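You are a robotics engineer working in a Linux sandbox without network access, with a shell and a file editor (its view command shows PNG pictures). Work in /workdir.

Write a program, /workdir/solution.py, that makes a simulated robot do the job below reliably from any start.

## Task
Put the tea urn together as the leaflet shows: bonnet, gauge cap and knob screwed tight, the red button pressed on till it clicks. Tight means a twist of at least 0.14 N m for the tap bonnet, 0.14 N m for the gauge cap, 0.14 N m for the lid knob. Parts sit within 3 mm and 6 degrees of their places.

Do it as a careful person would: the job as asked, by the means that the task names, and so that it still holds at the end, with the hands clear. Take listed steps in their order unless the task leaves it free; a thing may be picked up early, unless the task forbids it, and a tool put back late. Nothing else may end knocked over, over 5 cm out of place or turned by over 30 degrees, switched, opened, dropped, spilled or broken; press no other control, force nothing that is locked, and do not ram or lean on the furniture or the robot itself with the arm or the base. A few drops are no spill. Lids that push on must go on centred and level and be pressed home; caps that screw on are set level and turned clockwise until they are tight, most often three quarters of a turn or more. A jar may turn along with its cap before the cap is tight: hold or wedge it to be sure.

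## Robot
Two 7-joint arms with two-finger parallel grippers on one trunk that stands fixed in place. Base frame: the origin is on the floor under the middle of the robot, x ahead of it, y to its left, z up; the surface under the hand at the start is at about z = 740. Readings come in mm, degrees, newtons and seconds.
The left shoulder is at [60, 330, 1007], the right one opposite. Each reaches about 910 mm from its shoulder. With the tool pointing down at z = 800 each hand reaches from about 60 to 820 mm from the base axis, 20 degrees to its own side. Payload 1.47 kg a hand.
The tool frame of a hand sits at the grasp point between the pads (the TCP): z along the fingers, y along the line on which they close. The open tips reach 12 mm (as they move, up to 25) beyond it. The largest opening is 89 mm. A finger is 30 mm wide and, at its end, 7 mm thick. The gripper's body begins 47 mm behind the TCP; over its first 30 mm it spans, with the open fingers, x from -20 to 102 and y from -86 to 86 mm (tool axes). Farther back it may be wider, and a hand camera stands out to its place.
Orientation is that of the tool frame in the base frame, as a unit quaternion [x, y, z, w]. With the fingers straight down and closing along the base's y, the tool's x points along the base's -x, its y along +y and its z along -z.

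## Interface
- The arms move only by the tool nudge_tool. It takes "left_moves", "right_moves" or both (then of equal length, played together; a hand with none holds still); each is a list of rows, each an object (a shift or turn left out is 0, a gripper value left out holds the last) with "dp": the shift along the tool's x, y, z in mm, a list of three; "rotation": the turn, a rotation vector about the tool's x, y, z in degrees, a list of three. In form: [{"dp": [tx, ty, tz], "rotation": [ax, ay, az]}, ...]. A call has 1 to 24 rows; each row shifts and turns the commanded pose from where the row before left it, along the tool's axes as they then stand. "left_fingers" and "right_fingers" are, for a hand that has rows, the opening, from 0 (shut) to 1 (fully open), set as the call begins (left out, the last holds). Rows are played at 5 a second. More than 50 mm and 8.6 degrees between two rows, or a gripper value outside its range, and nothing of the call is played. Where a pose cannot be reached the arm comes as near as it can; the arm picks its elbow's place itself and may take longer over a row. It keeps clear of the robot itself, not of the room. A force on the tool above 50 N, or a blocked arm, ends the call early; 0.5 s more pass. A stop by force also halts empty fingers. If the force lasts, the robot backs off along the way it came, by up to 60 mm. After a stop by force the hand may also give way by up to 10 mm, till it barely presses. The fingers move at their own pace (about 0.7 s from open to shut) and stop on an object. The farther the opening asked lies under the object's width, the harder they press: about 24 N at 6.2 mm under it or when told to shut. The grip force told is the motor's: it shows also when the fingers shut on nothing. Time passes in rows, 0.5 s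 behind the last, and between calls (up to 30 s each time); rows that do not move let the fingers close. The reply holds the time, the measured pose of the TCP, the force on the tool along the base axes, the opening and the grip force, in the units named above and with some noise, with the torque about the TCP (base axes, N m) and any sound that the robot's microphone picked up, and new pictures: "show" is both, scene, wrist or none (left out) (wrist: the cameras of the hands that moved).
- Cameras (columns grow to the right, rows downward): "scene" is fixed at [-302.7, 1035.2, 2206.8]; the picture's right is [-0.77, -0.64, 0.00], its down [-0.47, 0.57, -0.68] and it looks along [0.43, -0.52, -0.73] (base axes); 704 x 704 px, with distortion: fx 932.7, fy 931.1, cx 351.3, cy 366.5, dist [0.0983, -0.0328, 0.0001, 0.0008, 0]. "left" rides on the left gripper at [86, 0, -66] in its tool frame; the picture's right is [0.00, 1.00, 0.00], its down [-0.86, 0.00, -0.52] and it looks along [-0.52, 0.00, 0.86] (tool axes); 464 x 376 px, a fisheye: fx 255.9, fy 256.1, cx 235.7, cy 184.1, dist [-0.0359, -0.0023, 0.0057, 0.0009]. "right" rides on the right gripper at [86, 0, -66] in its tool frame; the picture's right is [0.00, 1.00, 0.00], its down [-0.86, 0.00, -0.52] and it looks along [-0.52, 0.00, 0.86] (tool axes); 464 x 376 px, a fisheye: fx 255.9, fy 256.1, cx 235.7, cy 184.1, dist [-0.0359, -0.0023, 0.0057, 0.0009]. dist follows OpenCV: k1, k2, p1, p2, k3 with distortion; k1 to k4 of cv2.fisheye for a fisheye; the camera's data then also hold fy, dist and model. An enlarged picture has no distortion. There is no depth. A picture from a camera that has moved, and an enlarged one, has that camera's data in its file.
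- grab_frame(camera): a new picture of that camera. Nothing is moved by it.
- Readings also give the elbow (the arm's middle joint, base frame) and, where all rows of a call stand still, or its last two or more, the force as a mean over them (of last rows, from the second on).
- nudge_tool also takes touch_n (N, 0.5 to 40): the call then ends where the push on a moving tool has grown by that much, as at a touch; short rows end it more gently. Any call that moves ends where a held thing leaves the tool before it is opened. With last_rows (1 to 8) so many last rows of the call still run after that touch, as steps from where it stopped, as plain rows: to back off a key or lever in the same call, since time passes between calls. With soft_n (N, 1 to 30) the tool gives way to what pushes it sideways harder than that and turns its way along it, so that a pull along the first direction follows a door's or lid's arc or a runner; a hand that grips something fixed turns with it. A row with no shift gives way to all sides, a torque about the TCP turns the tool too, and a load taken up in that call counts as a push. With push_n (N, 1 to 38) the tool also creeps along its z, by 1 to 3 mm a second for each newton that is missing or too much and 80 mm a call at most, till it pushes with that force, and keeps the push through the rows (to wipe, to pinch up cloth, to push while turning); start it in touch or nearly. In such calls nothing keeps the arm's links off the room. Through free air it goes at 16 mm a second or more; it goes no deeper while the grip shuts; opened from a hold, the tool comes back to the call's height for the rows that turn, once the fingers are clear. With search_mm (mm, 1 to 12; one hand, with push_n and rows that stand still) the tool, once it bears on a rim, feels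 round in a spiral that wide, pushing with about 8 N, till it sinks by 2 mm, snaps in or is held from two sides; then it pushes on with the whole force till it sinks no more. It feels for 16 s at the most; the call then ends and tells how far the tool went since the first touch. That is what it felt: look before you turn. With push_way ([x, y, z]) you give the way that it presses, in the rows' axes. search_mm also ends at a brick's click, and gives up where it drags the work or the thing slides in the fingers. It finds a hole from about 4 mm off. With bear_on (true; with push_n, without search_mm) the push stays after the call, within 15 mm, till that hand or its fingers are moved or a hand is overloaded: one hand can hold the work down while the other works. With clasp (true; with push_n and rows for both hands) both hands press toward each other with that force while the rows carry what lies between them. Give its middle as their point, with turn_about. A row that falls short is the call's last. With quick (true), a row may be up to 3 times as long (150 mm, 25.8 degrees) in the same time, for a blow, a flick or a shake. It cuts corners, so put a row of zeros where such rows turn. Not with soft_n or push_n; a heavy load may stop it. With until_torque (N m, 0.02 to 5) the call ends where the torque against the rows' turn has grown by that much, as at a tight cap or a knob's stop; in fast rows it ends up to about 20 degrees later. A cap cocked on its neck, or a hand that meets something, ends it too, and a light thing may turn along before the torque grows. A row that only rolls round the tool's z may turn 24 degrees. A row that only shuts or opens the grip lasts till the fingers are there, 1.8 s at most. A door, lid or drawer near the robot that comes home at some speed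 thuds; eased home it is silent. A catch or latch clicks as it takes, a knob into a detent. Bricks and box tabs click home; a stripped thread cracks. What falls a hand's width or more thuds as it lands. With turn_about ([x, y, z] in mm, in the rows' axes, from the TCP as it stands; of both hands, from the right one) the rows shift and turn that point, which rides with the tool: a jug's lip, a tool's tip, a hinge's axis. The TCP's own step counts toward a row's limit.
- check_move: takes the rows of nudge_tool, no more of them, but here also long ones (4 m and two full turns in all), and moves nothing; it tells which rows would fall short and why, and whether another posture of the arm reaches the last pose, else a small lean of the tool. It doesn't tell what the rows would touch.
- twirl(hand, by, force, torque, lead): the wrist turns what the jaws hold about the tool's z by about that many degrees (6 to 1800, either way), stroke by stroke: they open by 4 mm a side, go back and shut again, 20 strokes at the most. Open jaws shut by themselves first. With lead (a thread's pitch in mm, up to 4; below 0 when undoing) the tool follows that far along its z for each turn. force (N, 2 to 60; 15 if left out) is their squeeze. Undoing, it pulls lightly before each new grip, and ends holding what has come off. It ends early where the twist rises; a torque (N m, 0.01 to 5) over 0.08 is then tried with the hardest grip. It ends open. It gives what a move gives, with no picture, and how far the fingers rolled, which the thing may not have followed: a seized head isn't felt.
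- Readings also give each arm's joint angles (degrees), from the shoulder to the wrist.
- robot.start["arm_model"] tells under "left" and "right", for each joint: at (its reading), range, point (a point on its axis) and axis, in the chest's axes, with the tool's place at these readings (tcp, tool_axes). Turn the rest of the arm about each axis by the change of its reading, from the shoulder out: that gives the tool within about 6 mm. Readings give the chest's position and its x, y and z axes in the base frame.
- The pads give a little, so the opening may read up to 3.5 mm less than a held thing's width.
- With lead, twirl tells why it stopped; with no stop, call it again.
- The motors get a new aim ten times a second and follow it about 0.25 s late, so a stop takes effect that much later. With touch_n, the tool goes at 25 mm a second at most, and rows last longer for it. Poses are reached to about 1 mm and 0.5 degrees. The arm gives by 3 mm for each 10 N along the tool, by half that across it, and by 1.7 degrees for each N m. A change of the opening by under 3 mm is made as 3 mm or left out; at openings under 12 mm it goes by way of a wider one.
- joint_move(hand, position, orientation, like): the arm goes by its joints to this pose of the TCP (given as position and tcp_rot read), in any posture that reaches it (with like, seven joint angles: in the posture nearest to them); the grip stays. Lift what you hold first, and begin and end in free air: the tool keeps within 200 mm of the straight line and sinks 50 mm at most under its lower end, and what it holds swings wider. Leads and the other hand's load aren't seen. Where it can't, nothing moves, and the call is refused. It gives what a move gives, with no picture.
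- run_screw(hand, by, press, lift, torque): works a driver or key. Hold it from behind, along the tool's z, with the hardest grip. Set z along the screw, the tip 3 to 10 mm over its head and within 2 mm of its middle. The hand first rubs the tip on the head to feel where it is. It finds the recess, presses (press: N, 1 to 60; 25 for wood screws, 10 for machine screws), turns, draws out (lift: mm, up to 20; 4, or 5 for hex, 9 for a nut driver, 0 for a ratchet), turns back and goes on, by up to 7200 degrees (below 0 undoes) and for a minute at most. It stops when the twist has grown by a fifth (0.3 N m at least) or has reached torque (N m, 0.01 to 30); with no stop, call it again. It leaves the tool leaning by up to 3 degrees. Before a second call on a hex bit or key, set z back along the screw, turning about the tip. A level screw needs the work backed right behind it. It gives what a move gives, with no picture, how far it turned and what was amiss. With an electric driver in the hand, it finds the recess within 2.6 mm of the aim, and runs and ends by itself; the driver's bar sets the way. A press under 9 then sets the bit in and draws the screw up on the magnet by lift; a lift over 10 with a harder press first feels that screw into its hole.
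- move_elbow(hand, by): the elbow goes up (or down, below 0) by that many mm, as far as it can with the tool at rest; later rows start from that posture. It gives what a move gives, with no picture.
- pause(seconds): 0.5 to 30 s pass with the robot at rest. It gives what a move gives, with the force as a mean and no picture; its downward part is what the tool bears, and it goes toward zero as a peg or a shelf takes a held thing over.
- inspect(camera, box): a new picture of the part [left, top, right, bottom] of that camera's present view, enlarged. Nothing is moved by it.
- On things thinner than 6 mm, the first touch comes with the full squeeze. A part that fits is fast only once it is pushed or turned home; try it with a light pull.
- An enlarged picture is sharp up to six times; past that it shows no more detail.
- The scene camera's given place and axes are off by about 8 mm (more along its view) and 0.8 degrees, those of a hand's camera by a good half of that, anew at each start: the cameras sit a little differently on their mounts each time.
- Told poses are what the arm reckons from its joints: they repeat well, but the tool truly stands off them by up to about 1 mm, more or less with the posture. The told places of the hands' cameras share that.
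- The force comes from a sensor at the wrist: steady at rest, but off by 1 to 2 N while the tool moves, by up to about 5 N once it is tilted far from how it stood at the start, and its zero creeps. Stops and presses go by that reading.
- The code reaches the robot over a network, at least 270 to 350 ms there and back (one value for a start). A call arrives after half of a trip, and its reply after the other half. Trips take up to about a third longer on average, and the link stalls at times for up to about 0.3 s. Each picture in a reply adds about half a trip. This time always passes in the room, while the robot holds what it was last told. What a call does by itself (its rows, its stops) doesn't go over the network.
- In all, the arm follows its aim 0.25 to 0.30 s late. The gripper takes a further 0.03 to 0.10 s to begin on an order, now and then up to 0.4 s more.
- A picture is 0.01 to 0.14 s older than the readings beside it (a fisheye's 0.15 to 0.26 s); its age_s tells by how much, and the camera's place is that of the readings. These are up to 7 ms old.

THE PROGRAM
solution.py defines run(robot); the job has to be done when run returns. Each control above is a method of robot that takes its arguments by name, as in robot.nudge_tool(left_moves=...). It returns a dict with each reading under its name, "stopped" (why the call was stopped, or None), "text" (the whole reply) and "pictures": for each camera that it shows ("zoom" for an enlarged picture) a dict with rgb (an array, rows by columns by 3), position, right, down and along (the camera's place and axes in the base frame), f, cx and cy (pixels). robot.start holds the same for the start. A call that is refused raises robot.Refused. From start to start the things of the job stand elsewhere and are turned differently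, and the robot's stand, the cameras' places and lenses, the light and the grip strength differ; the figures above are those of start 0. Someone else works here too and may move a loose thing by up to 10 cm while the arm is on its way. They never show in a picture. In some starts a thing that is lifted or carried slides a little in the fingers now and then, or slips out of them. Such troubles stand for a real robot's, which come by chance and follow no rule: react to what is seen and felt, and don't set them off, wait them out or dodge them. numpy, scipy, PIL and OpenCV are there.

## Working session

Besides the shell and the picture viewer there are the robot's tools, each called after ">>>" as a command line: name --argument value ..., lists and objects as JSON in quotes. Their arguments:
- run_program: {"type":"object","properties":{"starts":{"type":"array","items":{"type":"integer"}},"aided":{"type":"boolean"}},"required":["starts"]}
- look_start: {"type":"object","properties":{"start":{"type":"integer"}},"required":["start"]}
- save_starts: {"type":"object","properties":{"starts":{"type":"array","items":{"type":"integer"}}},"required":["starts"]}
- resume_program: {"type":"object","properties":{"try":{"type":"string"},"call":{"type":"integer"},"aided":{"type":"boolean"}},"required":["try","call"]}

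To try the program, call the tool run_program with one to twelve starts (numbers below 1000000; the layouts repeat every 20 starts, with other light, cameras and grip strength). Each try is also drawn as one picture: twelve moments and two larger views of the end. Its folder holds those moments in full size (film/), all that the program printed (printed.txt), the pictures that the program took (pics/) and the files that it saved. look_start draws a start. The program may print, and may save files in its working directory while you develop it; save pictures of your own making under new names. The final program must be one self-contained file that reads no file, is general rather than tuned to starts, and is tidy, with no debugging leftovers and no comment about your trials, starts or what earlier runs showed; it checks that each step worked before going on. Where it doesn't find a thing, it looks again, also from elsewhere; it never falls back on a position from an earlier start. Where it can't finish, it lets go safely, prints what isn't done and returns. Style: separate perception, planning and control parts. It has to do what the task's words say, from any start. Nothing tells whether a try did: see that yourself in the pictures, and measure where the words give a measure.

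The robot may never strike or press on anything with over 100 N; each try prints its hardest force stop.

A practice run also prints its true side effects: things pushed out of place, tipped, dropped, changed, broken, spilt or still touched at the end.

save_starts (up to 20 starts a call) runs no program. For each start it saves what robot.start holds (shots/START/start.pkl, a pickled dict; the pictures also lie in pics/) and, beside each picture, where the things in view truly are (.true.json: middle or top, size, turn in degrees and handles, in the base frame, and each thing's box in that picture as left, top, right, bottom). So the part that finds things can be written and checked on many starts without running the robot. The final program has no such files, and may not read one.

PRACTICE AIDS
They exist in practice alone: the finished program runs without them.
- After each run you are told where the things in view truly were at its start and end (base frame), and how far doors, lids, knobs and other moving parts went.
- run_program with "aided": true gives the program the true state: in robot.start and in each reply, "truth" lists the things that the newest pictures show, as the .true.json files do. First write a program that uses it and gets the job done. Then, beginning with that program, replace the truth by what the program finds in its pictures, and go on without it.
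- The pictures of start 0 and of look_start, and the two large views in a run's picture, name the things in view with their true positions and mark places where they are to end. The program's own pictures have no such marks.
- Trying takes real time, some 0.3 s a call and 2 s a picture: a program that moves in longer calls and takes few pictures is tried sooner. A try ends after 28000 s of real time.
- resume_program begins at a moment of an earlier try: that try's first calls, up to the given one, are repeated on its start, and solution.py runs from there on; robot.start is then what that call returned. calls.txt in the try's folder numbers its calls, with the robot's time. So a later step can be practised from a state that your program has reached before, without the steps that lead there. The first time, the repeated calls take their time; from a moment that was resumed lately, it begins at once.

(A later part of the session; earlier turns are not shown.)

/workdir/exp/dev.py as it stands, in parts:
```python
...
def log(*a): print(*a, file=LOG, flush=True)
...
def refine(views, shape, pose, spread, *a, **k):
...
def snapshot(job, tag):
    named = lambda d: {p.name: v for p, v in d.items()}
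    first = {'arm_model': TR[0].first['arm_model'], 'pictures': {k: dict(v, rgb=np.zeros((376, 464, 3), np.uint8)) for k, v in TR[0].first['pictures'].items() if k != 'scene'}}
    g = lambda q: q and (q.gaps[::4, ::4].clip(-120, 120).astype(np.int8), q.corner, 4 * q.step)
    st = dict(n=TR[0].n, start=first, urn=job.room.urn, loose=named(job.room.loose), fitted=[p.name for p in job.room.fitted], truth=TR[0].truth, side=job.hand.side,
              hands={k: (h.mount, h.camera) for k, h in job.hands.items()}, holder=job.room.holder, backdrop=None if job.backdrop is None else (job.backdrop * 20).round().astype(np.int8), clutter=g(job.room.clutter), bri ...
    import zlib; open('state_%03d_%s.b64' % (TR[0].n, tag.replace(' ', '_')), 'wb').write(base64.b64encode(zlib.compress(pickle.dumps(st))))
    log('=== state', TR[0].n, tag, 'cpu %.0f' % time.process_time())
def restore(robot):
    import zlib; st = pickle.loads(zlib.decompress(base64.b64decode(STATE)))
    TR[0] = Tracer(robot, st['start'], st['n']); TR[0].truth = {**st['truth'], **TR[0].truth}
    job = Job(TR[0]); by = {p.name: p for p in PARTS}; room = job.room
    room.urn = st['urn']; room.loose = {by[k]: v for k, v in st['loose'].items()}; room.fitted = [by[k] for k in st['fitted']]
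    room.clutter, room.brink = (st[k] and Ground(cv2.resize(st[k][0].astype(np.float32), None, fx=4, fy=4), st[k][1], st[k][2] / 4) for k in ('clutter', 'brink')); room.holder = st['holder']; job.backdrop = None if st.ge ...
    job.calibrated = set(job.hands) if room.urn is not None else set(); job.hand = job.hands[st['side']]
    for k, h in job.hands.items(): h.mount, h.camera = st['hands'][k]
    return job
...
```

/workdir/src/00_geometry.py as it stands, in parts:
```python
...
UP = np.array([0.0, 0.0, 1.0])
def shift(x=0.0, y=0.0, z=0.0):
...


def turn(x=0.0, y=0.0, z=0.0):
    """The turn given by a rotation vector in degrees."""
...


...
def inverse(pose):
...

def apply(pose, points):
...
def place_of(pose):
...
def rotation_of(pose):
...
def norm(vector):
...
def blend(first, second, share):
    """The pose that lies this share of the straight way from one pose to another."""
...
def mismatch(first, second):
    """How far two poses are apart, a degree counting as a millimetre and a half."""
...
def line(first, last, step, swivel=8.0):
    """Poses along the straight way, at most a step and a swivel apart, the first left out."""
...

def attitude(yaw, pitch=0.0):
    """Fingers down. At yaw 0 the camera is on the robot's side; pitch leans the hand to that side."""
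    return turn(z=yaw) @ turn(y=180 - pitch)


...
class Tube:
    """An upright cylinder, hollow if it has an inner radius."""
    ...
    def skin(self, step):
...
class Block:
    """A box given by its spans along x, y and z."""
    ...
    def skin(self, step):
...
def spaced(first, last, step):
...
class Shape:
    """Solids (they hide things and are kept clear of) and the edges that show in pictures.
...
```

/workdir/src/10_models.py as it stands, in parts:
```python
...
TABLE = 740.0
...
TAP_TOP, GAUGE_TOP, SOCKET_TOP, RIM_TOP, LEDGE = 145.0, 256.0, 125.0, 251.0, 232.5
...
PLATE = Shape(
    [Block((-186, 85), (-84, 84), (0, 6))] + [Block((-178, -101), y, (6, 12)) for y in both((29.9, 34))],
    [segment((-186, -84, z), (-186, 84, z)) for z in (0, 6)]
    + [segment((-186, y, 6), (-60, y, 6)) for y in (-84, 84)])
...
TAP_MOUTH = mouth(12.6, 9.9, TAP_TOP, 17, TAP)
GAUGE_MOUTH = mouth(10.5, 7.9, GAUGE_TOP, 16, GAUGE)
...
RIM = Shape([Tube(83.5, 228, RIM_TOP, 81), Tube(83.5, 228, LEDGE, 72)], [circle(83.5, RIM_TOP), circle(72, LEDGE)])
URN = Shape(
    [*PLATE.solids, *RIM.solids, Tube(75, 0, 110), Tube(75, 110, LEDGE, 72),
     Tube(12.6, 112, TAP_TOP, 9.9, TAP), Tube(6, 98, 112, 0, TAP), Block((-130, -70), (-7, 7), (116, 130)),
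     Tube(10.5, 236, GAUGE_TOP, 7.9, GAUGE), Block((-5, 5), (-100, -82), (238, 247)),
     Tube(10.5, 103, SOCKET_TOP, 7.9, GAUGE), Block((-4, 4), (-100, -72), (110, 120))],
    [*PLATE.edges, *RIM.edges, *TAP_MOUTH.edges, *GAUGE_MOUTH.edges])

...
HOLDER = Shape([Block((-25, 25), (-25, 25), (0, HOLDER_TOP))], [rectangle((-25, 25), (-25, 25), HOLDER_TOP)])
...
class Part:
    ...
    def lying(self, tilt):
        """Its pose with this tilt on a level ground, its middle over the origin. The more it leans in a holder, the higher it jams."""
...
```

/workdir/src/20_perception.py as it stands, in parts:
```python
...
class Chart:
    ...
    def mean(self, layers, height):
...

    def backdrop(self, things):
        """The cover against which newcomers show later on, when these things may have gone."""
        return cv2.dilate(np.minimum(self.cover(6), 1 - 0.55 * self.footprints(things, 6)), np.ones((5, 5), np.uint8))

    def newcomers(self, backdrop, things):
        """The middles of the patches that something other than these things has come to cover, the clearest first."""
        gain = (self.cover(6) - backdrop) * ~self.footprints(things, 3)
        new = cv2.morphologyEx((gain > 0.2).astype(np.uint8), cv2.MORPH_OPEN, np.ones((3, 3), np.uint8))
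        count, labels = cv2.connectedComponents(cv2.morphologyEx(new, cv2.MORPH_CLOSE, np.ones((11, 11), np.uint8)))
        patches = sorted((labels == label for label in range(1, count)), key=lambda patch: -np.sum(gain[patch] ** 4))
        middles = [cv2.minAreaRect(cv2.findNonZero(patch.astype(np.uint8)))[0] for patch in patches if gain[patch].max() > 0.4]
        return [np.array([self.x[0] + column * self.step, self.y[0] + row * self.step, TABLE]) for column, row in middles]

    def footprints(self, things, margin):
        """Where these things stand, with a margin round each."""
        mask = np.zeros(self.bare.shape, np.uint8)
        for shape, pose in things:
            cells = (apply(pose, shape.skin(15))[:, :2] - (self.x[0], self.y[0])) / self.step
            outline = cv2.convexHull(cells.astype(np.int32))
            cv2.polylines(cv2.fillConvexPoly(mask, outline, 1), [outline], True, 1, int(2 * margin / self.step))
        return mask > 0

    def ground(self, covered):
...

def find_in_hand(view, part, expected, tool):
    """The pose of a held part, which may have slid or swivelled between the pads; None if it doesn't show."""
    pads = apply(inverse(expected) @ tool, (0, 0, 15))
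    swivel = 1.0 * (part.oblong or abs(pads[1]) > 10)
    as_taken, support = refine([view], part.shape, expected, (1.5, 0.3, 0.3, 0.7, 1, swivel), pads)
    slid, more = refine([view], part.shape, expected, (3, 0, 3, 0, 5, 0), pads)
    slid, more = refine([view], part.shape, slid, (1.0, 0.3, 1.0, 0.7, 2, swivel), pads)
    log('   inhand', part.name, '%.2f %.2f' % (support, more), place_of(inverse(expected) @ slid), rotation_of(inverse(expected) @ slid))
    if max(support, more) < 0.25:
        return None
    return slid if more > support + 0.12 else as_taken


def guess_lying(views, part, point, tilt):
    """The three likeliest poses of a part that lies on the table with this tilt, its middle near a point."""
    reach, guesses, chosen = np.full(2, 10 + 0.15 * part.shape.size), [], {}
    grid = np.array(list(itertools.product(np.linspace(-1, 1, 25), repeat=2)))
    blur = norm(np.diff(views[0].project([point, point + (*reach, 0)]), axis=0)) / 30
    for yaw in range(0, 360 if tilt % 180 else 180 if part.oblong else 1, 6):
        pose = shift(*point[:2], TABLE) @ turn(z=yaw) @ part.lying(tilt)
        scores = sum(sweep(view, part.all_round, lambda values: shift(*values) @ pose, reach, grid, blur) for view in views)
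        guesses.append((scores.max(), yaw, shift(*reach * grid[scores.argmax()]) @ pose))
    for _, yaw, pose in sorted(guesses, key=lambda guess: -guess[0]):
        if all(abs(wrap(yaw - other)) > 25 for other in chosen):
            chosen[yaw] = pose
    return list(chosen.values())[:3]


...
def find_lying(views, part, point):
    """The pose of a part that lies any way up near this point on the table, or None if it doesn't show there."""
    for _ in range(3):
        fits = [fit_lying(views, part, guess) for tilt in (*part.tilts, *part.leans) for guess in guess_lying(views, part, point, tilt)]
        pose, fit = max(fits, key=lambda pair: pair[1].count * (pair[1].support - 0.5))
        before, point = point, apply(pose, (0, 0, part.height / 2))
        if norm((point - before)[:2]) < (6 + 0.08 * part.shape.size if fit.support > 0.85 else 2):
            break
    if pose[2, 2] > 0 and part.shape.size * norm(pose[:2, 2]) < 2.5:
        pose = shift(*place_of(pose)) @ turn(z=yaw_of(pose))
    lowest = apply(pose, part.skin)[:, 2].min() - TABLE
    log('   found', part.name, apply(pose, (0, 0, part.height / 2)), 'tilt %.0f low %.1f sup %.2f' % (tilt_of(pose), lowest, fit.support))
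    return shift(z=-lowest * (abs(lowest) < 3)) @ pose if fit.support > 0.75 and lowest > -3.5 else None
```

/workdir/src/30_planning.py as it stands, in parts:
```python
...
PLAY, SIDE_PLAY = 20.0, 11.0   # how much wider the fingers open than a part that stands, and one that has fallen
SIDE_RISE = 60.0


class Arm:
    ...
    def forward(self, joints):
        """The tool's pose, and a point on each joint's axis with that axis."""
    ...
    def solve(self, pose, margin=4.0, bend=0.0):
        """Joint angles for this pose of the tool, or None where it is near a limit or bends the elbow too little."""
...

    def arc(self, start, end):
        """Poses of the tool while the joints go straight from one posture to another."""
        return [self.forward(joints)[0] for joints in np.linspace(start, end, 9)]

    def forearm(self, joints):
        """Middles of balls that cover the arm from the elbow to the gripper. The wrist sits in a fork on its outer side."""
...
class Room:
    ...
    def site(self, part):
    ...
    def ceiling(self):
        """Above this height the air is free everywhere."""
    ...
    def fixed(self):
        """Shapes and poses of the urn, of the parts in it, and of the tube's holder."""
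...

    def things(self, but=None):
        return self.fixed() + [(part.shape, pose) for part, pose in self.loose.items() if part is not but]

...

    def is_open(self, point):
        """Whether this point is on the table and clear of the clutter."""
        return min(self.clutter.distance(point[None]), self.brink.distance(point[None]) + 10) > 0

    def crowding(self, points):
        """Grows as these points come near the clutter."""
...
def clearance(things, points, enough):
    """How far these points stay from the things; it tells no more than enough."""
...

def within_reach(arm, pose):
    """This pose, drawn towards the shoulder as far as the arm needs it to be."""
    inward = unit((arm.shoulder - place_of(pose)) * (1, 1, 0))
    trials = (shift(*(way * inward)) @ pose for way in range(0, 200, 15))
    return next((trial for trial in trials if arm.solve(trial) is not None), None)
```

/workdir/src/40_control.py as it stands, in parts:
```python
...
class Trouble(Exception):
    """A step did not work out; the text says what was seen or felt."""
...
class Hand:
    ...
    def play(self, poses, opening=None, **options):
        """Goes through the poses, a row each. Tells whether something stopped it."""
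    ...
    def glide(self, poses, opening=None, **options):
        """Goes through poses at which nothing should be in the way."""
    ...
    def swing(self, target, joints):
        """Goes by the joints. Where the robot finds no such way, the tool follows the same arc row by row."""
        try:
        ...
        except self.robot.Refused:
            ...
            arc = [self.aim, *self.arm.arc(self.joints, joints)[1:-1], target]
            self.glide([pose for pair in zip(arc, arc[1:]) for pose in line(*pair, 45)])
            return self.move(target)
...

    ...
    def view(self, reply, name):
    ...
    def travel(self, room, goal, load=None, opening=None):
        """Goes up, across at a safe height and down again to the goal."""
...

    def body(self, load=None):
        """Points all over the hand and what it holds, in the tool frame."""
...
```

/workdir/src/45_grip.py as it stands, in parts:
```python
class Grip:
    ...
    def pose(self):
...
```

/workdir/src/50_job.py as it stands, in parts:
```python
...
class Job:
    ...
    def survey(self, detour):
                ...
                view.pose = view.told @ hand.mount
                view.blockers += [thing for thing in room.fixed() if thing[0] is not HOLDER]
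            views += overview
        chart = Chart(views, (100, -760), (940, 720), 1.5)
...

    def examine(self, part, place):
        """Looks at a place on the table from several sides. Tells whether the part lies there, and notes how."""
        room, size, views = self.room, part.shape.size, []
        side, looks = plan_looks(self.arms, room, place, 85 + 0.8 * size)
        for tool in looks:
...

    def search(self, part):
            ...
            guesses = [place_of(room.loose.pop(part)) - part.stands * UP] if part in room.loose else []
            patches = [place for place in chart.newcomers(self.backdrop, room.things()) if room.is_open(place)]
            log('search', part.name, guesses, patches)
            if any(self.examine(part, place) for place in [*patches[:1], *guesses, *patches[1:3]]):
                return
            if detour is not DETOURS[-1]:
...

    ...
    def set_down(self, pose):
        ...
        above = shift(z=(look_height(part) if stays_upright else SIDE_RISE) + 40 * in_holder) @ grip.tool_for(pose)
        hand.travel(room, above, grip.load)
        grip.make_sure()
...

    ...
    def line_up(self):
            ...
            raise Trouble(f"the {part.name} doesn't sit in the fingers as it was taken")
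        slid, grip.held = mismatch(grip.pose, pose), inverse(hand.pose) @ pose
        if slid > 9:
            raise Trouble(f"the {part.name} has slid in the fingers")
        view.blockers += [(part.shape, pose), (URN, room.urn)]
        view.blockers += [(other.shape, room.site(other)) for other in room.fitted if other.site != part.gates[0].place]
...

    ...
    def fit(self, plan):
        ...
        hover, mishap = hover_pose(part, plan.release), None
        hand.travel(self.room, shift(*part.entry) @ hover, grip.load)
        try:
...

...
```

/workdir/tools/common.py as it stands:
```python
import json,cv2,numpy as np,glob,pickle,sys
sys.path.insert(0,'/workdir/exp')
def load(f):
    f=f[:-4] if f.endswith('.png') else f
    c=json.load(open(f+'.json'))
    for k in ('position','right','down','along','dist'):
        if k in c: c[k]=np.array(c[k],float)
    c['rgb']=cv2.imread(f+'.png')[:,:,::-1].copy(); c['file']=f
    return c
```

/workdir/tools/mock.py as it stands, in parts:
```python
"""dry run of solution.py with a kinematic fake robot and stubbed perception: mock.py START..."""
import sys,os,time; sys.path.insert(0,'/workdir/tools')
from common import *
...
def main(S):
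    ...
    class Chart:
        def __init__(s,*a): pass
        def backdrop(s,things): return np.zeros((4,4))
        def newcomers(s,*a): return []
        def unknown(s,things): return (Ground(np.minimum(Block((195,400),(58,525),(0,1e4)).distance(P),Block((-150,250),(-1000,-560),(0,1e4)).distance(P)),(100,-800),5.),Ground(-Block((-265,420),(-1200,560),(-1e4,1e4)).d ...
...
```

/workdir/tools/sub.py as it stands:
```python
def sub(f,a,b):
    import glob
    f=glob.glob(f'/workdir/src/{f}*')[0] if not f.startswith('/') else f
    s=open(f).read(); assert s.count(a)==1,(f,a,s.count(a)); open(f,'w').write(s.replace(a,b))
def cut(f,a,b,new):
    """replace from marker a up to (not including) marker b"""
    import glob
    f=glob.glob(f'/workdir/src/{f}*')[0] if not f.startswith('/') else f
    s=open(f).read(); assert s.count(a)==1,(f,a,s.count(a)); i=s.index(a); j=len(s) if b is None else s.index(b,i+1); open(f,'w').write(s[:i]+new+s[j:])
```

View /workdir/view/a.png

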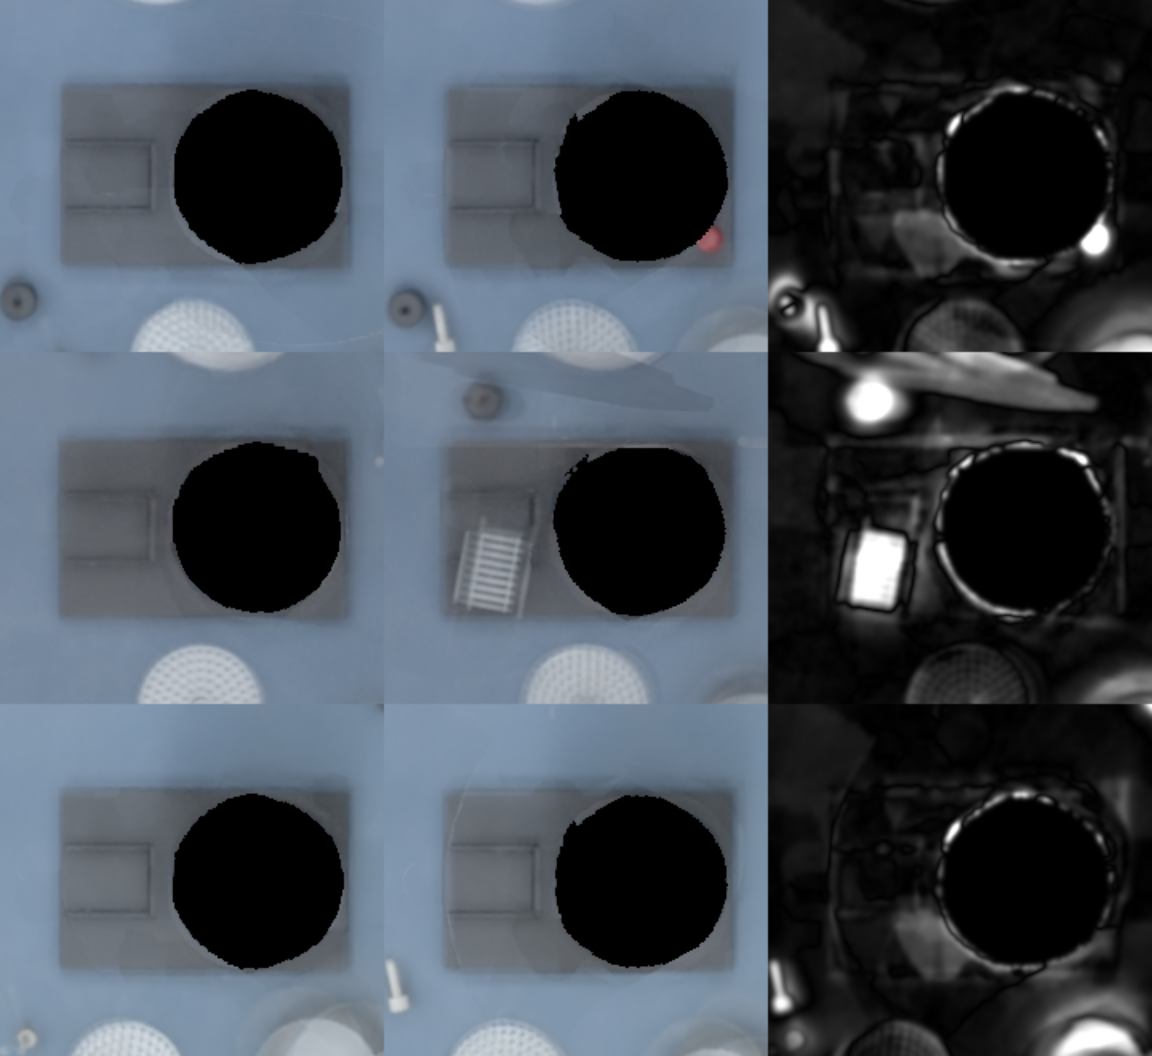

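```bash
cd /workdir; grep -h "   refused" runs/02[0-3]_start*/log.txt | cut -c1-170 | tr -s ' ' | head -30
```

```text
 refused [15.7 41.3 -2.3 42. 11.5 96.7 90.3] [ 41.7 -10.01 0. 113.31 -8.31 70.61 -126.07] [ 418.97 50.39 1065.96] -170.10953216490765
 refused [ 18.9 41.7 -3.7 43.5 7.5 85.8 151.5] [ 46.97 -1.06 0. 102.99 -9.85 75.16 -105.66] [ 419.94 -0.39 1066.32] -154.88253913822905
 refused [ 21.8 48.4 -3.9 34.3 10.5 80.8 154.5] [ 54.17 4.87 0. 96.86 -18.27 75.5 -96.65] [ 419.34 49.9 1068.71] 155.01652422718354
 refused [ 10.8 48.3 -0.8 30.9 10.6 98.9 102. ] [ 50.23 4.19 0. 97.84 -9.06 73.16 -117.51] [ 419.83 49.58 1062.81] 170.01652422718354
 refused [ 53.1 -17.3 5. 132.1 -138.4 -3.5 138.9] [ 56.31 11.83 0. 87.51 -57.57 62.9 82.23] [ 535.84 102.23 1176.68] -5.201720148525526
 refused [ 2.1 8.7 -5.9 97.6 -22.6 48.7 -6.5] [-17.66 -11.11 0. 147.81 -39.33 -25.8 28.98] [ 584.52 380. 1064.04] 0.6402765353536022
 refused [15. 41.1 -1.5 42.5 11.2 96.5 90. ] [ 41.6 -9.94 0. 113.23 -8.31 70.65 -125.97] [ 419.55 50.61 1066.03] -169.93481950632093
 refused [ 0.6 45.3 -1.1 34.9 11. 99.6 91.7] [ 37.19 -14.21 0. 116.89 -9.24 72.82 -115.55] [ 419.81 -99.51 1066.92] 155.15104347735084
 refused [ 18.6 46.8 -1.6 33.6 10.9 96.4 109.1] [ 60.34 -6.73 0. 109.54 -9.81 74.02 -107.16] [ 319.18 50.96 1064.78] 169.98314743706695
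```

```bash
cd /workdir; cat > /tmp/e1.py <<'EOF'
import sys; sys.path.insert(0,'/workdir/tools')
from sub import *
# ---- in-hand
cut('20','def find_in_hand(','def guess_lying(','''def find_in_hand(view, part, expected, tool):
    """The pose of a held part, which may have slid or swivelled between the pads; None if it doesn't show."""
    pads = apply(inverse(expected) @ tool, (0, 0, 15))
    swivel = 1.0 * (part.oblong or abs(pads[1]) > 10)
    as_taken, support = refine([view], part.shape, expected, (1.5, 1.0, 0.3, 0.7, 1, swivel), pads)
    slid, more = refine([view], part.shape, expected, (3, 0.7, 3, 0, 5, 0), pads)
    slid, more = refine([view], part.shape, slid, (1.0, 0.5, 1.0, 0.7, 2, swivel), pads)
    log('   inhand', part.name, '%.2f %.2f' % (support, more), place_of(inverse(expected) @ slid), rotation_of(inverse(expected) @ slid))
    if max(support, more) < 0.3:
        return None
    return slid if more > support + 0.12 else as_taken


''')
# ---- urn shape
sub('10','''URN = Shape(
    [*PLATE.solids, *RIM.solids, Tube(75, 0, 110), Tube(75, 110, LEDGE, 72),''','''BODY = Shape(
    [*RIM.solids, Tube(75, 0, 110), Tube(75, 110, LEDGE, 72),''')
sub('10','''Block((-4, 4), (-100, -72), (110, 120))],
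    [*PLATE.edges, *RIM.edges, *TAP_MOUTH.edges, *GAUGE_MOUTH.edges])''','''Block((-4, 4), (-100, -72), (110, 120))])
URN = Shape([*PLATE.solids, *BODY.solids], [*PLATE.edges, *RIM.edges, *TAP_MOUTH.edges, *GAUGE_MOUTH.edges])''')
cut('20','    def backdrop(self','    def footprints(self','''    def backdrop(self, things):
        """The cover and the tint against which newcomers show later on, when these things may have gone."""
        cover = np.minimum(self.cover(6), 1 - 0.55 * self.footprints(things, 6))
        return cv2.dilate(cover, np.ones((5, 5), np.uint8)), self.mean(self.tints, 10)

    def patches(self, gain):
        """The middles of the patches that have a high gain, the clearest first."""
        new = cv2.morphologyEx((gain > 0.2).astype(np.uint8), cv2.MORPH_OPEN, np.ones((3, 3), np.uint8))
        count, labels = cv2.connectedComponents(cv2.morphologyEx(new, cv2.MORPH_CLOSE, np.ones((11, 11), np.uint8)))
        numbers = sorted(range(1, count), key=lambda number: -np.sum(gain[labels == number] ** 4))
        middles = [cv2.minAreaRect(cv2.findNonZero((labels == number).astype(np.uint8)))[0]
                   for number in numbers if gain[labels == number].max() > 0.4]
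        return [np.array([self.x[0] + column * self.step, self.y[0] + row * self.step, TABLE]) for column, row in middles]

    def newcomers(self, backdrop, things, blockers):
        """Where something has come to lie on the table between these things, and where on top of them."""
        cover, tint = backdrop
        taken, hidden = self.footprints(things, 3), self.footprints(blockers, 6)
        change = np.linalg.norm(cv2.GaussianBlur(self.mean(self.tints, 10) - tint, (0, 0), 1.5), axis=2)
        return self.patches((self.cover(6) - cover) * ~taken), self.patches(0.7 * change * (taken & ~hidden))

''')
sub('20','''        for shape, pose in things:
            cells = (apply(pose, shape.skin(15))[:, :2] - (self.x[0], self.y[0])) / self.step
''','''        for shape, pose in things:
            cells = (apply(pose, shape.skin(15))[:, :2] - (self.x[0], self.y[0])) / self.step
''')
sub('20','pose = shift(*point[:2], TABLE) @ turn(z=yaw) @ part.lying(tilt)','pose = shift(*point) @ turn(z=yaw) @ part.lying(tilt)')
sub('20','''"""The three likeliest poses of a part that lies on the table with this tilt, its middle near a point."""''','''"""The three likeliest poses of a part that lies with this tilt, its middle near a point on the ground."""''')
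sub('20','''        before, point = point, apply(pose, (0, 0, part.height / 2))
''','''        before, point = point, np.array([*apply(pose, (0, 0, part.height / 2))[:2], point[2]])
''')
sub('20','''"""The pose of a part that lies any way up near this point on the table, or None if it doesn't show there."""''','''"""The pose of a part that lies any way up near this point on the ground, or None if it doesn't show there."""''')
sub('20','''        if norm((point - before)[:2]) <''','''        if norm(point - before) <''')
# ---- room
sub('30','''    def things(self, but=None):''','''    def blockers(self):
        """What hides the table and the urn's plate from view."""
        return [(BODY, self.urn), *((part.shape, self.site(part)) for part in self.fitted)]

    def things(self, but=None):''')
sub('30','''    def is_open(self, point):''','''    def ground_at(self, point):
        """The point over this one that lies on the table or on something flat."""
        points = [np.array([*point[:2], TABLE + rise]) for rise in range(14)]
        return next((trial for trial in points if clearance(self.things(), trial[None] + 0.5 * UP, 1.0) > 0), points[0])

    def is_open(self, point):''')
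sub('50','''                view.blockers += [thing for thing in room.fixed() if thing[0] is not HOLDER]
''','''                view.blockers += room.blockers()
''')
sub('50','''        room, size, views = self.room, part.shape.size, []
''','''        room, size, views, place = self.room, part.shape.size, [], self.room.ground_at(place)
''')
sub('50','''            patches = [place for place in chart.newcomers(self.backdrop, room.things()) if room.is_open(place)]
            log('search', part.name, guesses, patches)
            if any(self.examine(part, place) for place in [*patches[:1], *guesses, *patches[1:3]]):
''','''            between, on_top = ([place for place in places if room.is_open(place)]
                               for places in chart.newcomers(self.backdrop, room.things(), room.blockers()))
            log('search', part.name, guesses, between, on_top)
            if any(self.examine(part, place) for place in [*between[:1], *guesses, *on_top[:1], *between[1:3], *on_top[1:2]]):
''')
# ---- carry
sub('30','''    def arc(self, start, end):
        """Poses of the tool while the joints go straight from one posture to another."""
        return [self.forward(joints)[0] for joints in np.linspace(start, end, 9)]
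''','''    def arc(self, start, end, count=9):
        """Poses of the tool while the joints go straight from one posture to another."""
        return [self.forward(joints)[0] for joints in np.linspace(start, end, count)]
''')
sub('30','''def within_reach(''','''def least_height(room, points, margin):
    """How low over the table these points can come down from the ceiling, keeping this margin."""
    things, height = room.things() + room.stand, room.ceiling() - TABLE
    points = points + (TABLE - points[:, 2].min()) * UP
    for lower in spaced(height, CARRYING, 20)[1:]:
        if clearance(things, points + lower * UP, margin) < margin or room.crowding(points + lower * UP):
            break
        height = lower
    return height


def plan_carry(arm, room, here, goal, body):
    """Poses that take a part to a goal no higher than the things on the way ask for, or None if the arm can't follow them."""
    start, end = arm.solve(here, 1.0), arm.solve(goal, 1.0)
    if start is None or end is None:
        return None
    way = arm.arc(start, end, 3 + int(mismatch(here, goal) / 15))
    clouds = np.array([apply(pose, body) for pose in way])
    gone = np.r_[0, np.cumsum(np.linalg.norm(np.diff(clouds[..., :2], axis=0), axis=2).max(axis=1))]
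    lows = clouds[..., 2].min(axis=1) - TABLE
    margins = np.minimum(25, 2 + 0.25 * np.minimum(gone, gone[-1] - gone))
    needs = np.array([lows[0], *map(least_height, itertools.repeat(room), clouds[1:-1], margins[1:-1]), lows[-1]])
    heights = np.max(needs - 1.5 * np.maximum(abs(gone[:, None] - gone) - 25, 0), axis=1)
    way = [shift(z=height - low) @ pose for pose, height, low in zip(way, heights, lows)]
    postures = [arm.solve(pose, 1.0, 31.0) for pose in way]
    if any(joints is None or clearance(room.things(), arm.forearm(joints), 80.0) < 55 for joints in postures):
        return None
    return [*way, goal]


def within_reach(''')
sub('30','SIDE_RISE = 60.0\n','SIDE_RISE = CARRYING = 60.0   # how high a fallen part is lifted, and how high any part is carried at least\n')
sub('40','''    def body(self, load=None):''','''    def carry(self, room, goal, load):
        """Takes a part to a goal gently and low over the table, or by the high way where that can't be done."""
        way = plan_carry(self.arm, room, self.aim, goal, self.body(load))
        if way is not None:
            self.play(retrace([self.aim, *way], 25))
        log('   carried', way and ['%.0f' % (apply(pose, self.body(load))[:, 2].min() - TABLE) for pose in way[::3]], self.stopped, self.joints - self.arm.solve(self.aim, 0.0) if self.arm.solve(self.aim, 0.0) is not None else None)
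        if mismatch(self.aim, goal) > 0.1:
            self.travel(room, goal, load)

    def body(self, load=None):''')
sub('40','self.glide([pose for pair in zip(arc, arc[1:]) for pose in line(*pair, 45)])','self.glide(retrace(arc, 45))')
sub('00','''def attitude(''','''def retrace(poses, step):
    """Poses along the way through these ones, at most a step apart, the first left out."""
    return [pose for first, last in zip(poses, poses[1:]) for pose in line(first, last, step)]


def attitude(''')
sub('50','hand.travel(room, above, grip.load)','hand.carry(room, above, grip.load)')
sub('50','hand.travel(self.room, shift(*part.entry) @ hover, grip.load)','hand.carry(self.room, shift(*part.entry) @ hover, grip.load)')
# ---- line_up: camera offset
sub('50','''        slid, grip.held = mismatch(grip.pose, pose), inverse(hand.pose) @ pose
        if slid > 9:
            raise Trouble(f"the {part.name} has slid in the fingers")
''','''        pads = apply(inverse(grip.held), (0, 0, 15))
        askew = shift(*-apply(inverse(hand.pose) @ pose, pads)[1] * hand.pose[:3, 1])   # the pads centre it, so the camera is off
        view.pose, pose = askew @ view.pose, askew @ pose
        hand.mount = blend(hand.mount, inverse(view.told) @ view.pose, 0.5)
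        slid, grip.held = mismatch(grip.pose, pose), inverse(hand.pose) @ pose
        log('   askew', place_of(askew), 'slid %.1f' % slid)
        if slid > 9:
            raise Trouble(f"the {part.name} has slid in the fingers")
''')
sub('/workdir/exp/dev.py',"backdrop=None if job.backdrop is None else (job.backdrop * 20).round().astype(np.int8)","backdrop=job.backdrop and [(b[::2, ::2] * 20).round().astype(np.int8) for b in job.backdrop]")
sub('/workdir/exp/dev.py',"job.backdrop = None if st.get('backdrop') is None else st['backdrop'].astype(np.float32) / 20","job.backdrop = st['backdrop'] and [cv2.resize(b.astype(np.float32), None, fx=2, fy=2) / 20 for b in st['backdrop']]")
sub('/workdir/tools/mock.py',"def backdrop(s,things): return np.zeros((4,4))","def backdrop(s,things): return np.zeros((4,4)),np.zeros((4,4))")
sub('/workdir/tools/mock.py',"def newcomers(s,*a): return []","def newcomers(s,*a): return [],[]")
EOF
python3 /tmp/e1.py; grep -n "footprints(blockers" -n src/20*
```

```text
263:        taken, hidden = self.footprints(things, 3), self.footprints(blockers, 6)
```

```bash
cd /workdir && ls && wc -l src/*
```

```text
__pycache__
exp
pics
runs
shots
solution.py
src
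src_old1
src_old2
src_old3
src_old4
src_old5
src_old6
start0
tools
view
   262 src/00_geometry.py
   256 src/10_models.py
   456 src/20_perception.py
   536 src/30_planning.py
   191 src/40_control.py
   180 src/45_grip.py
   368 src/50_job.py
  2249 total
```

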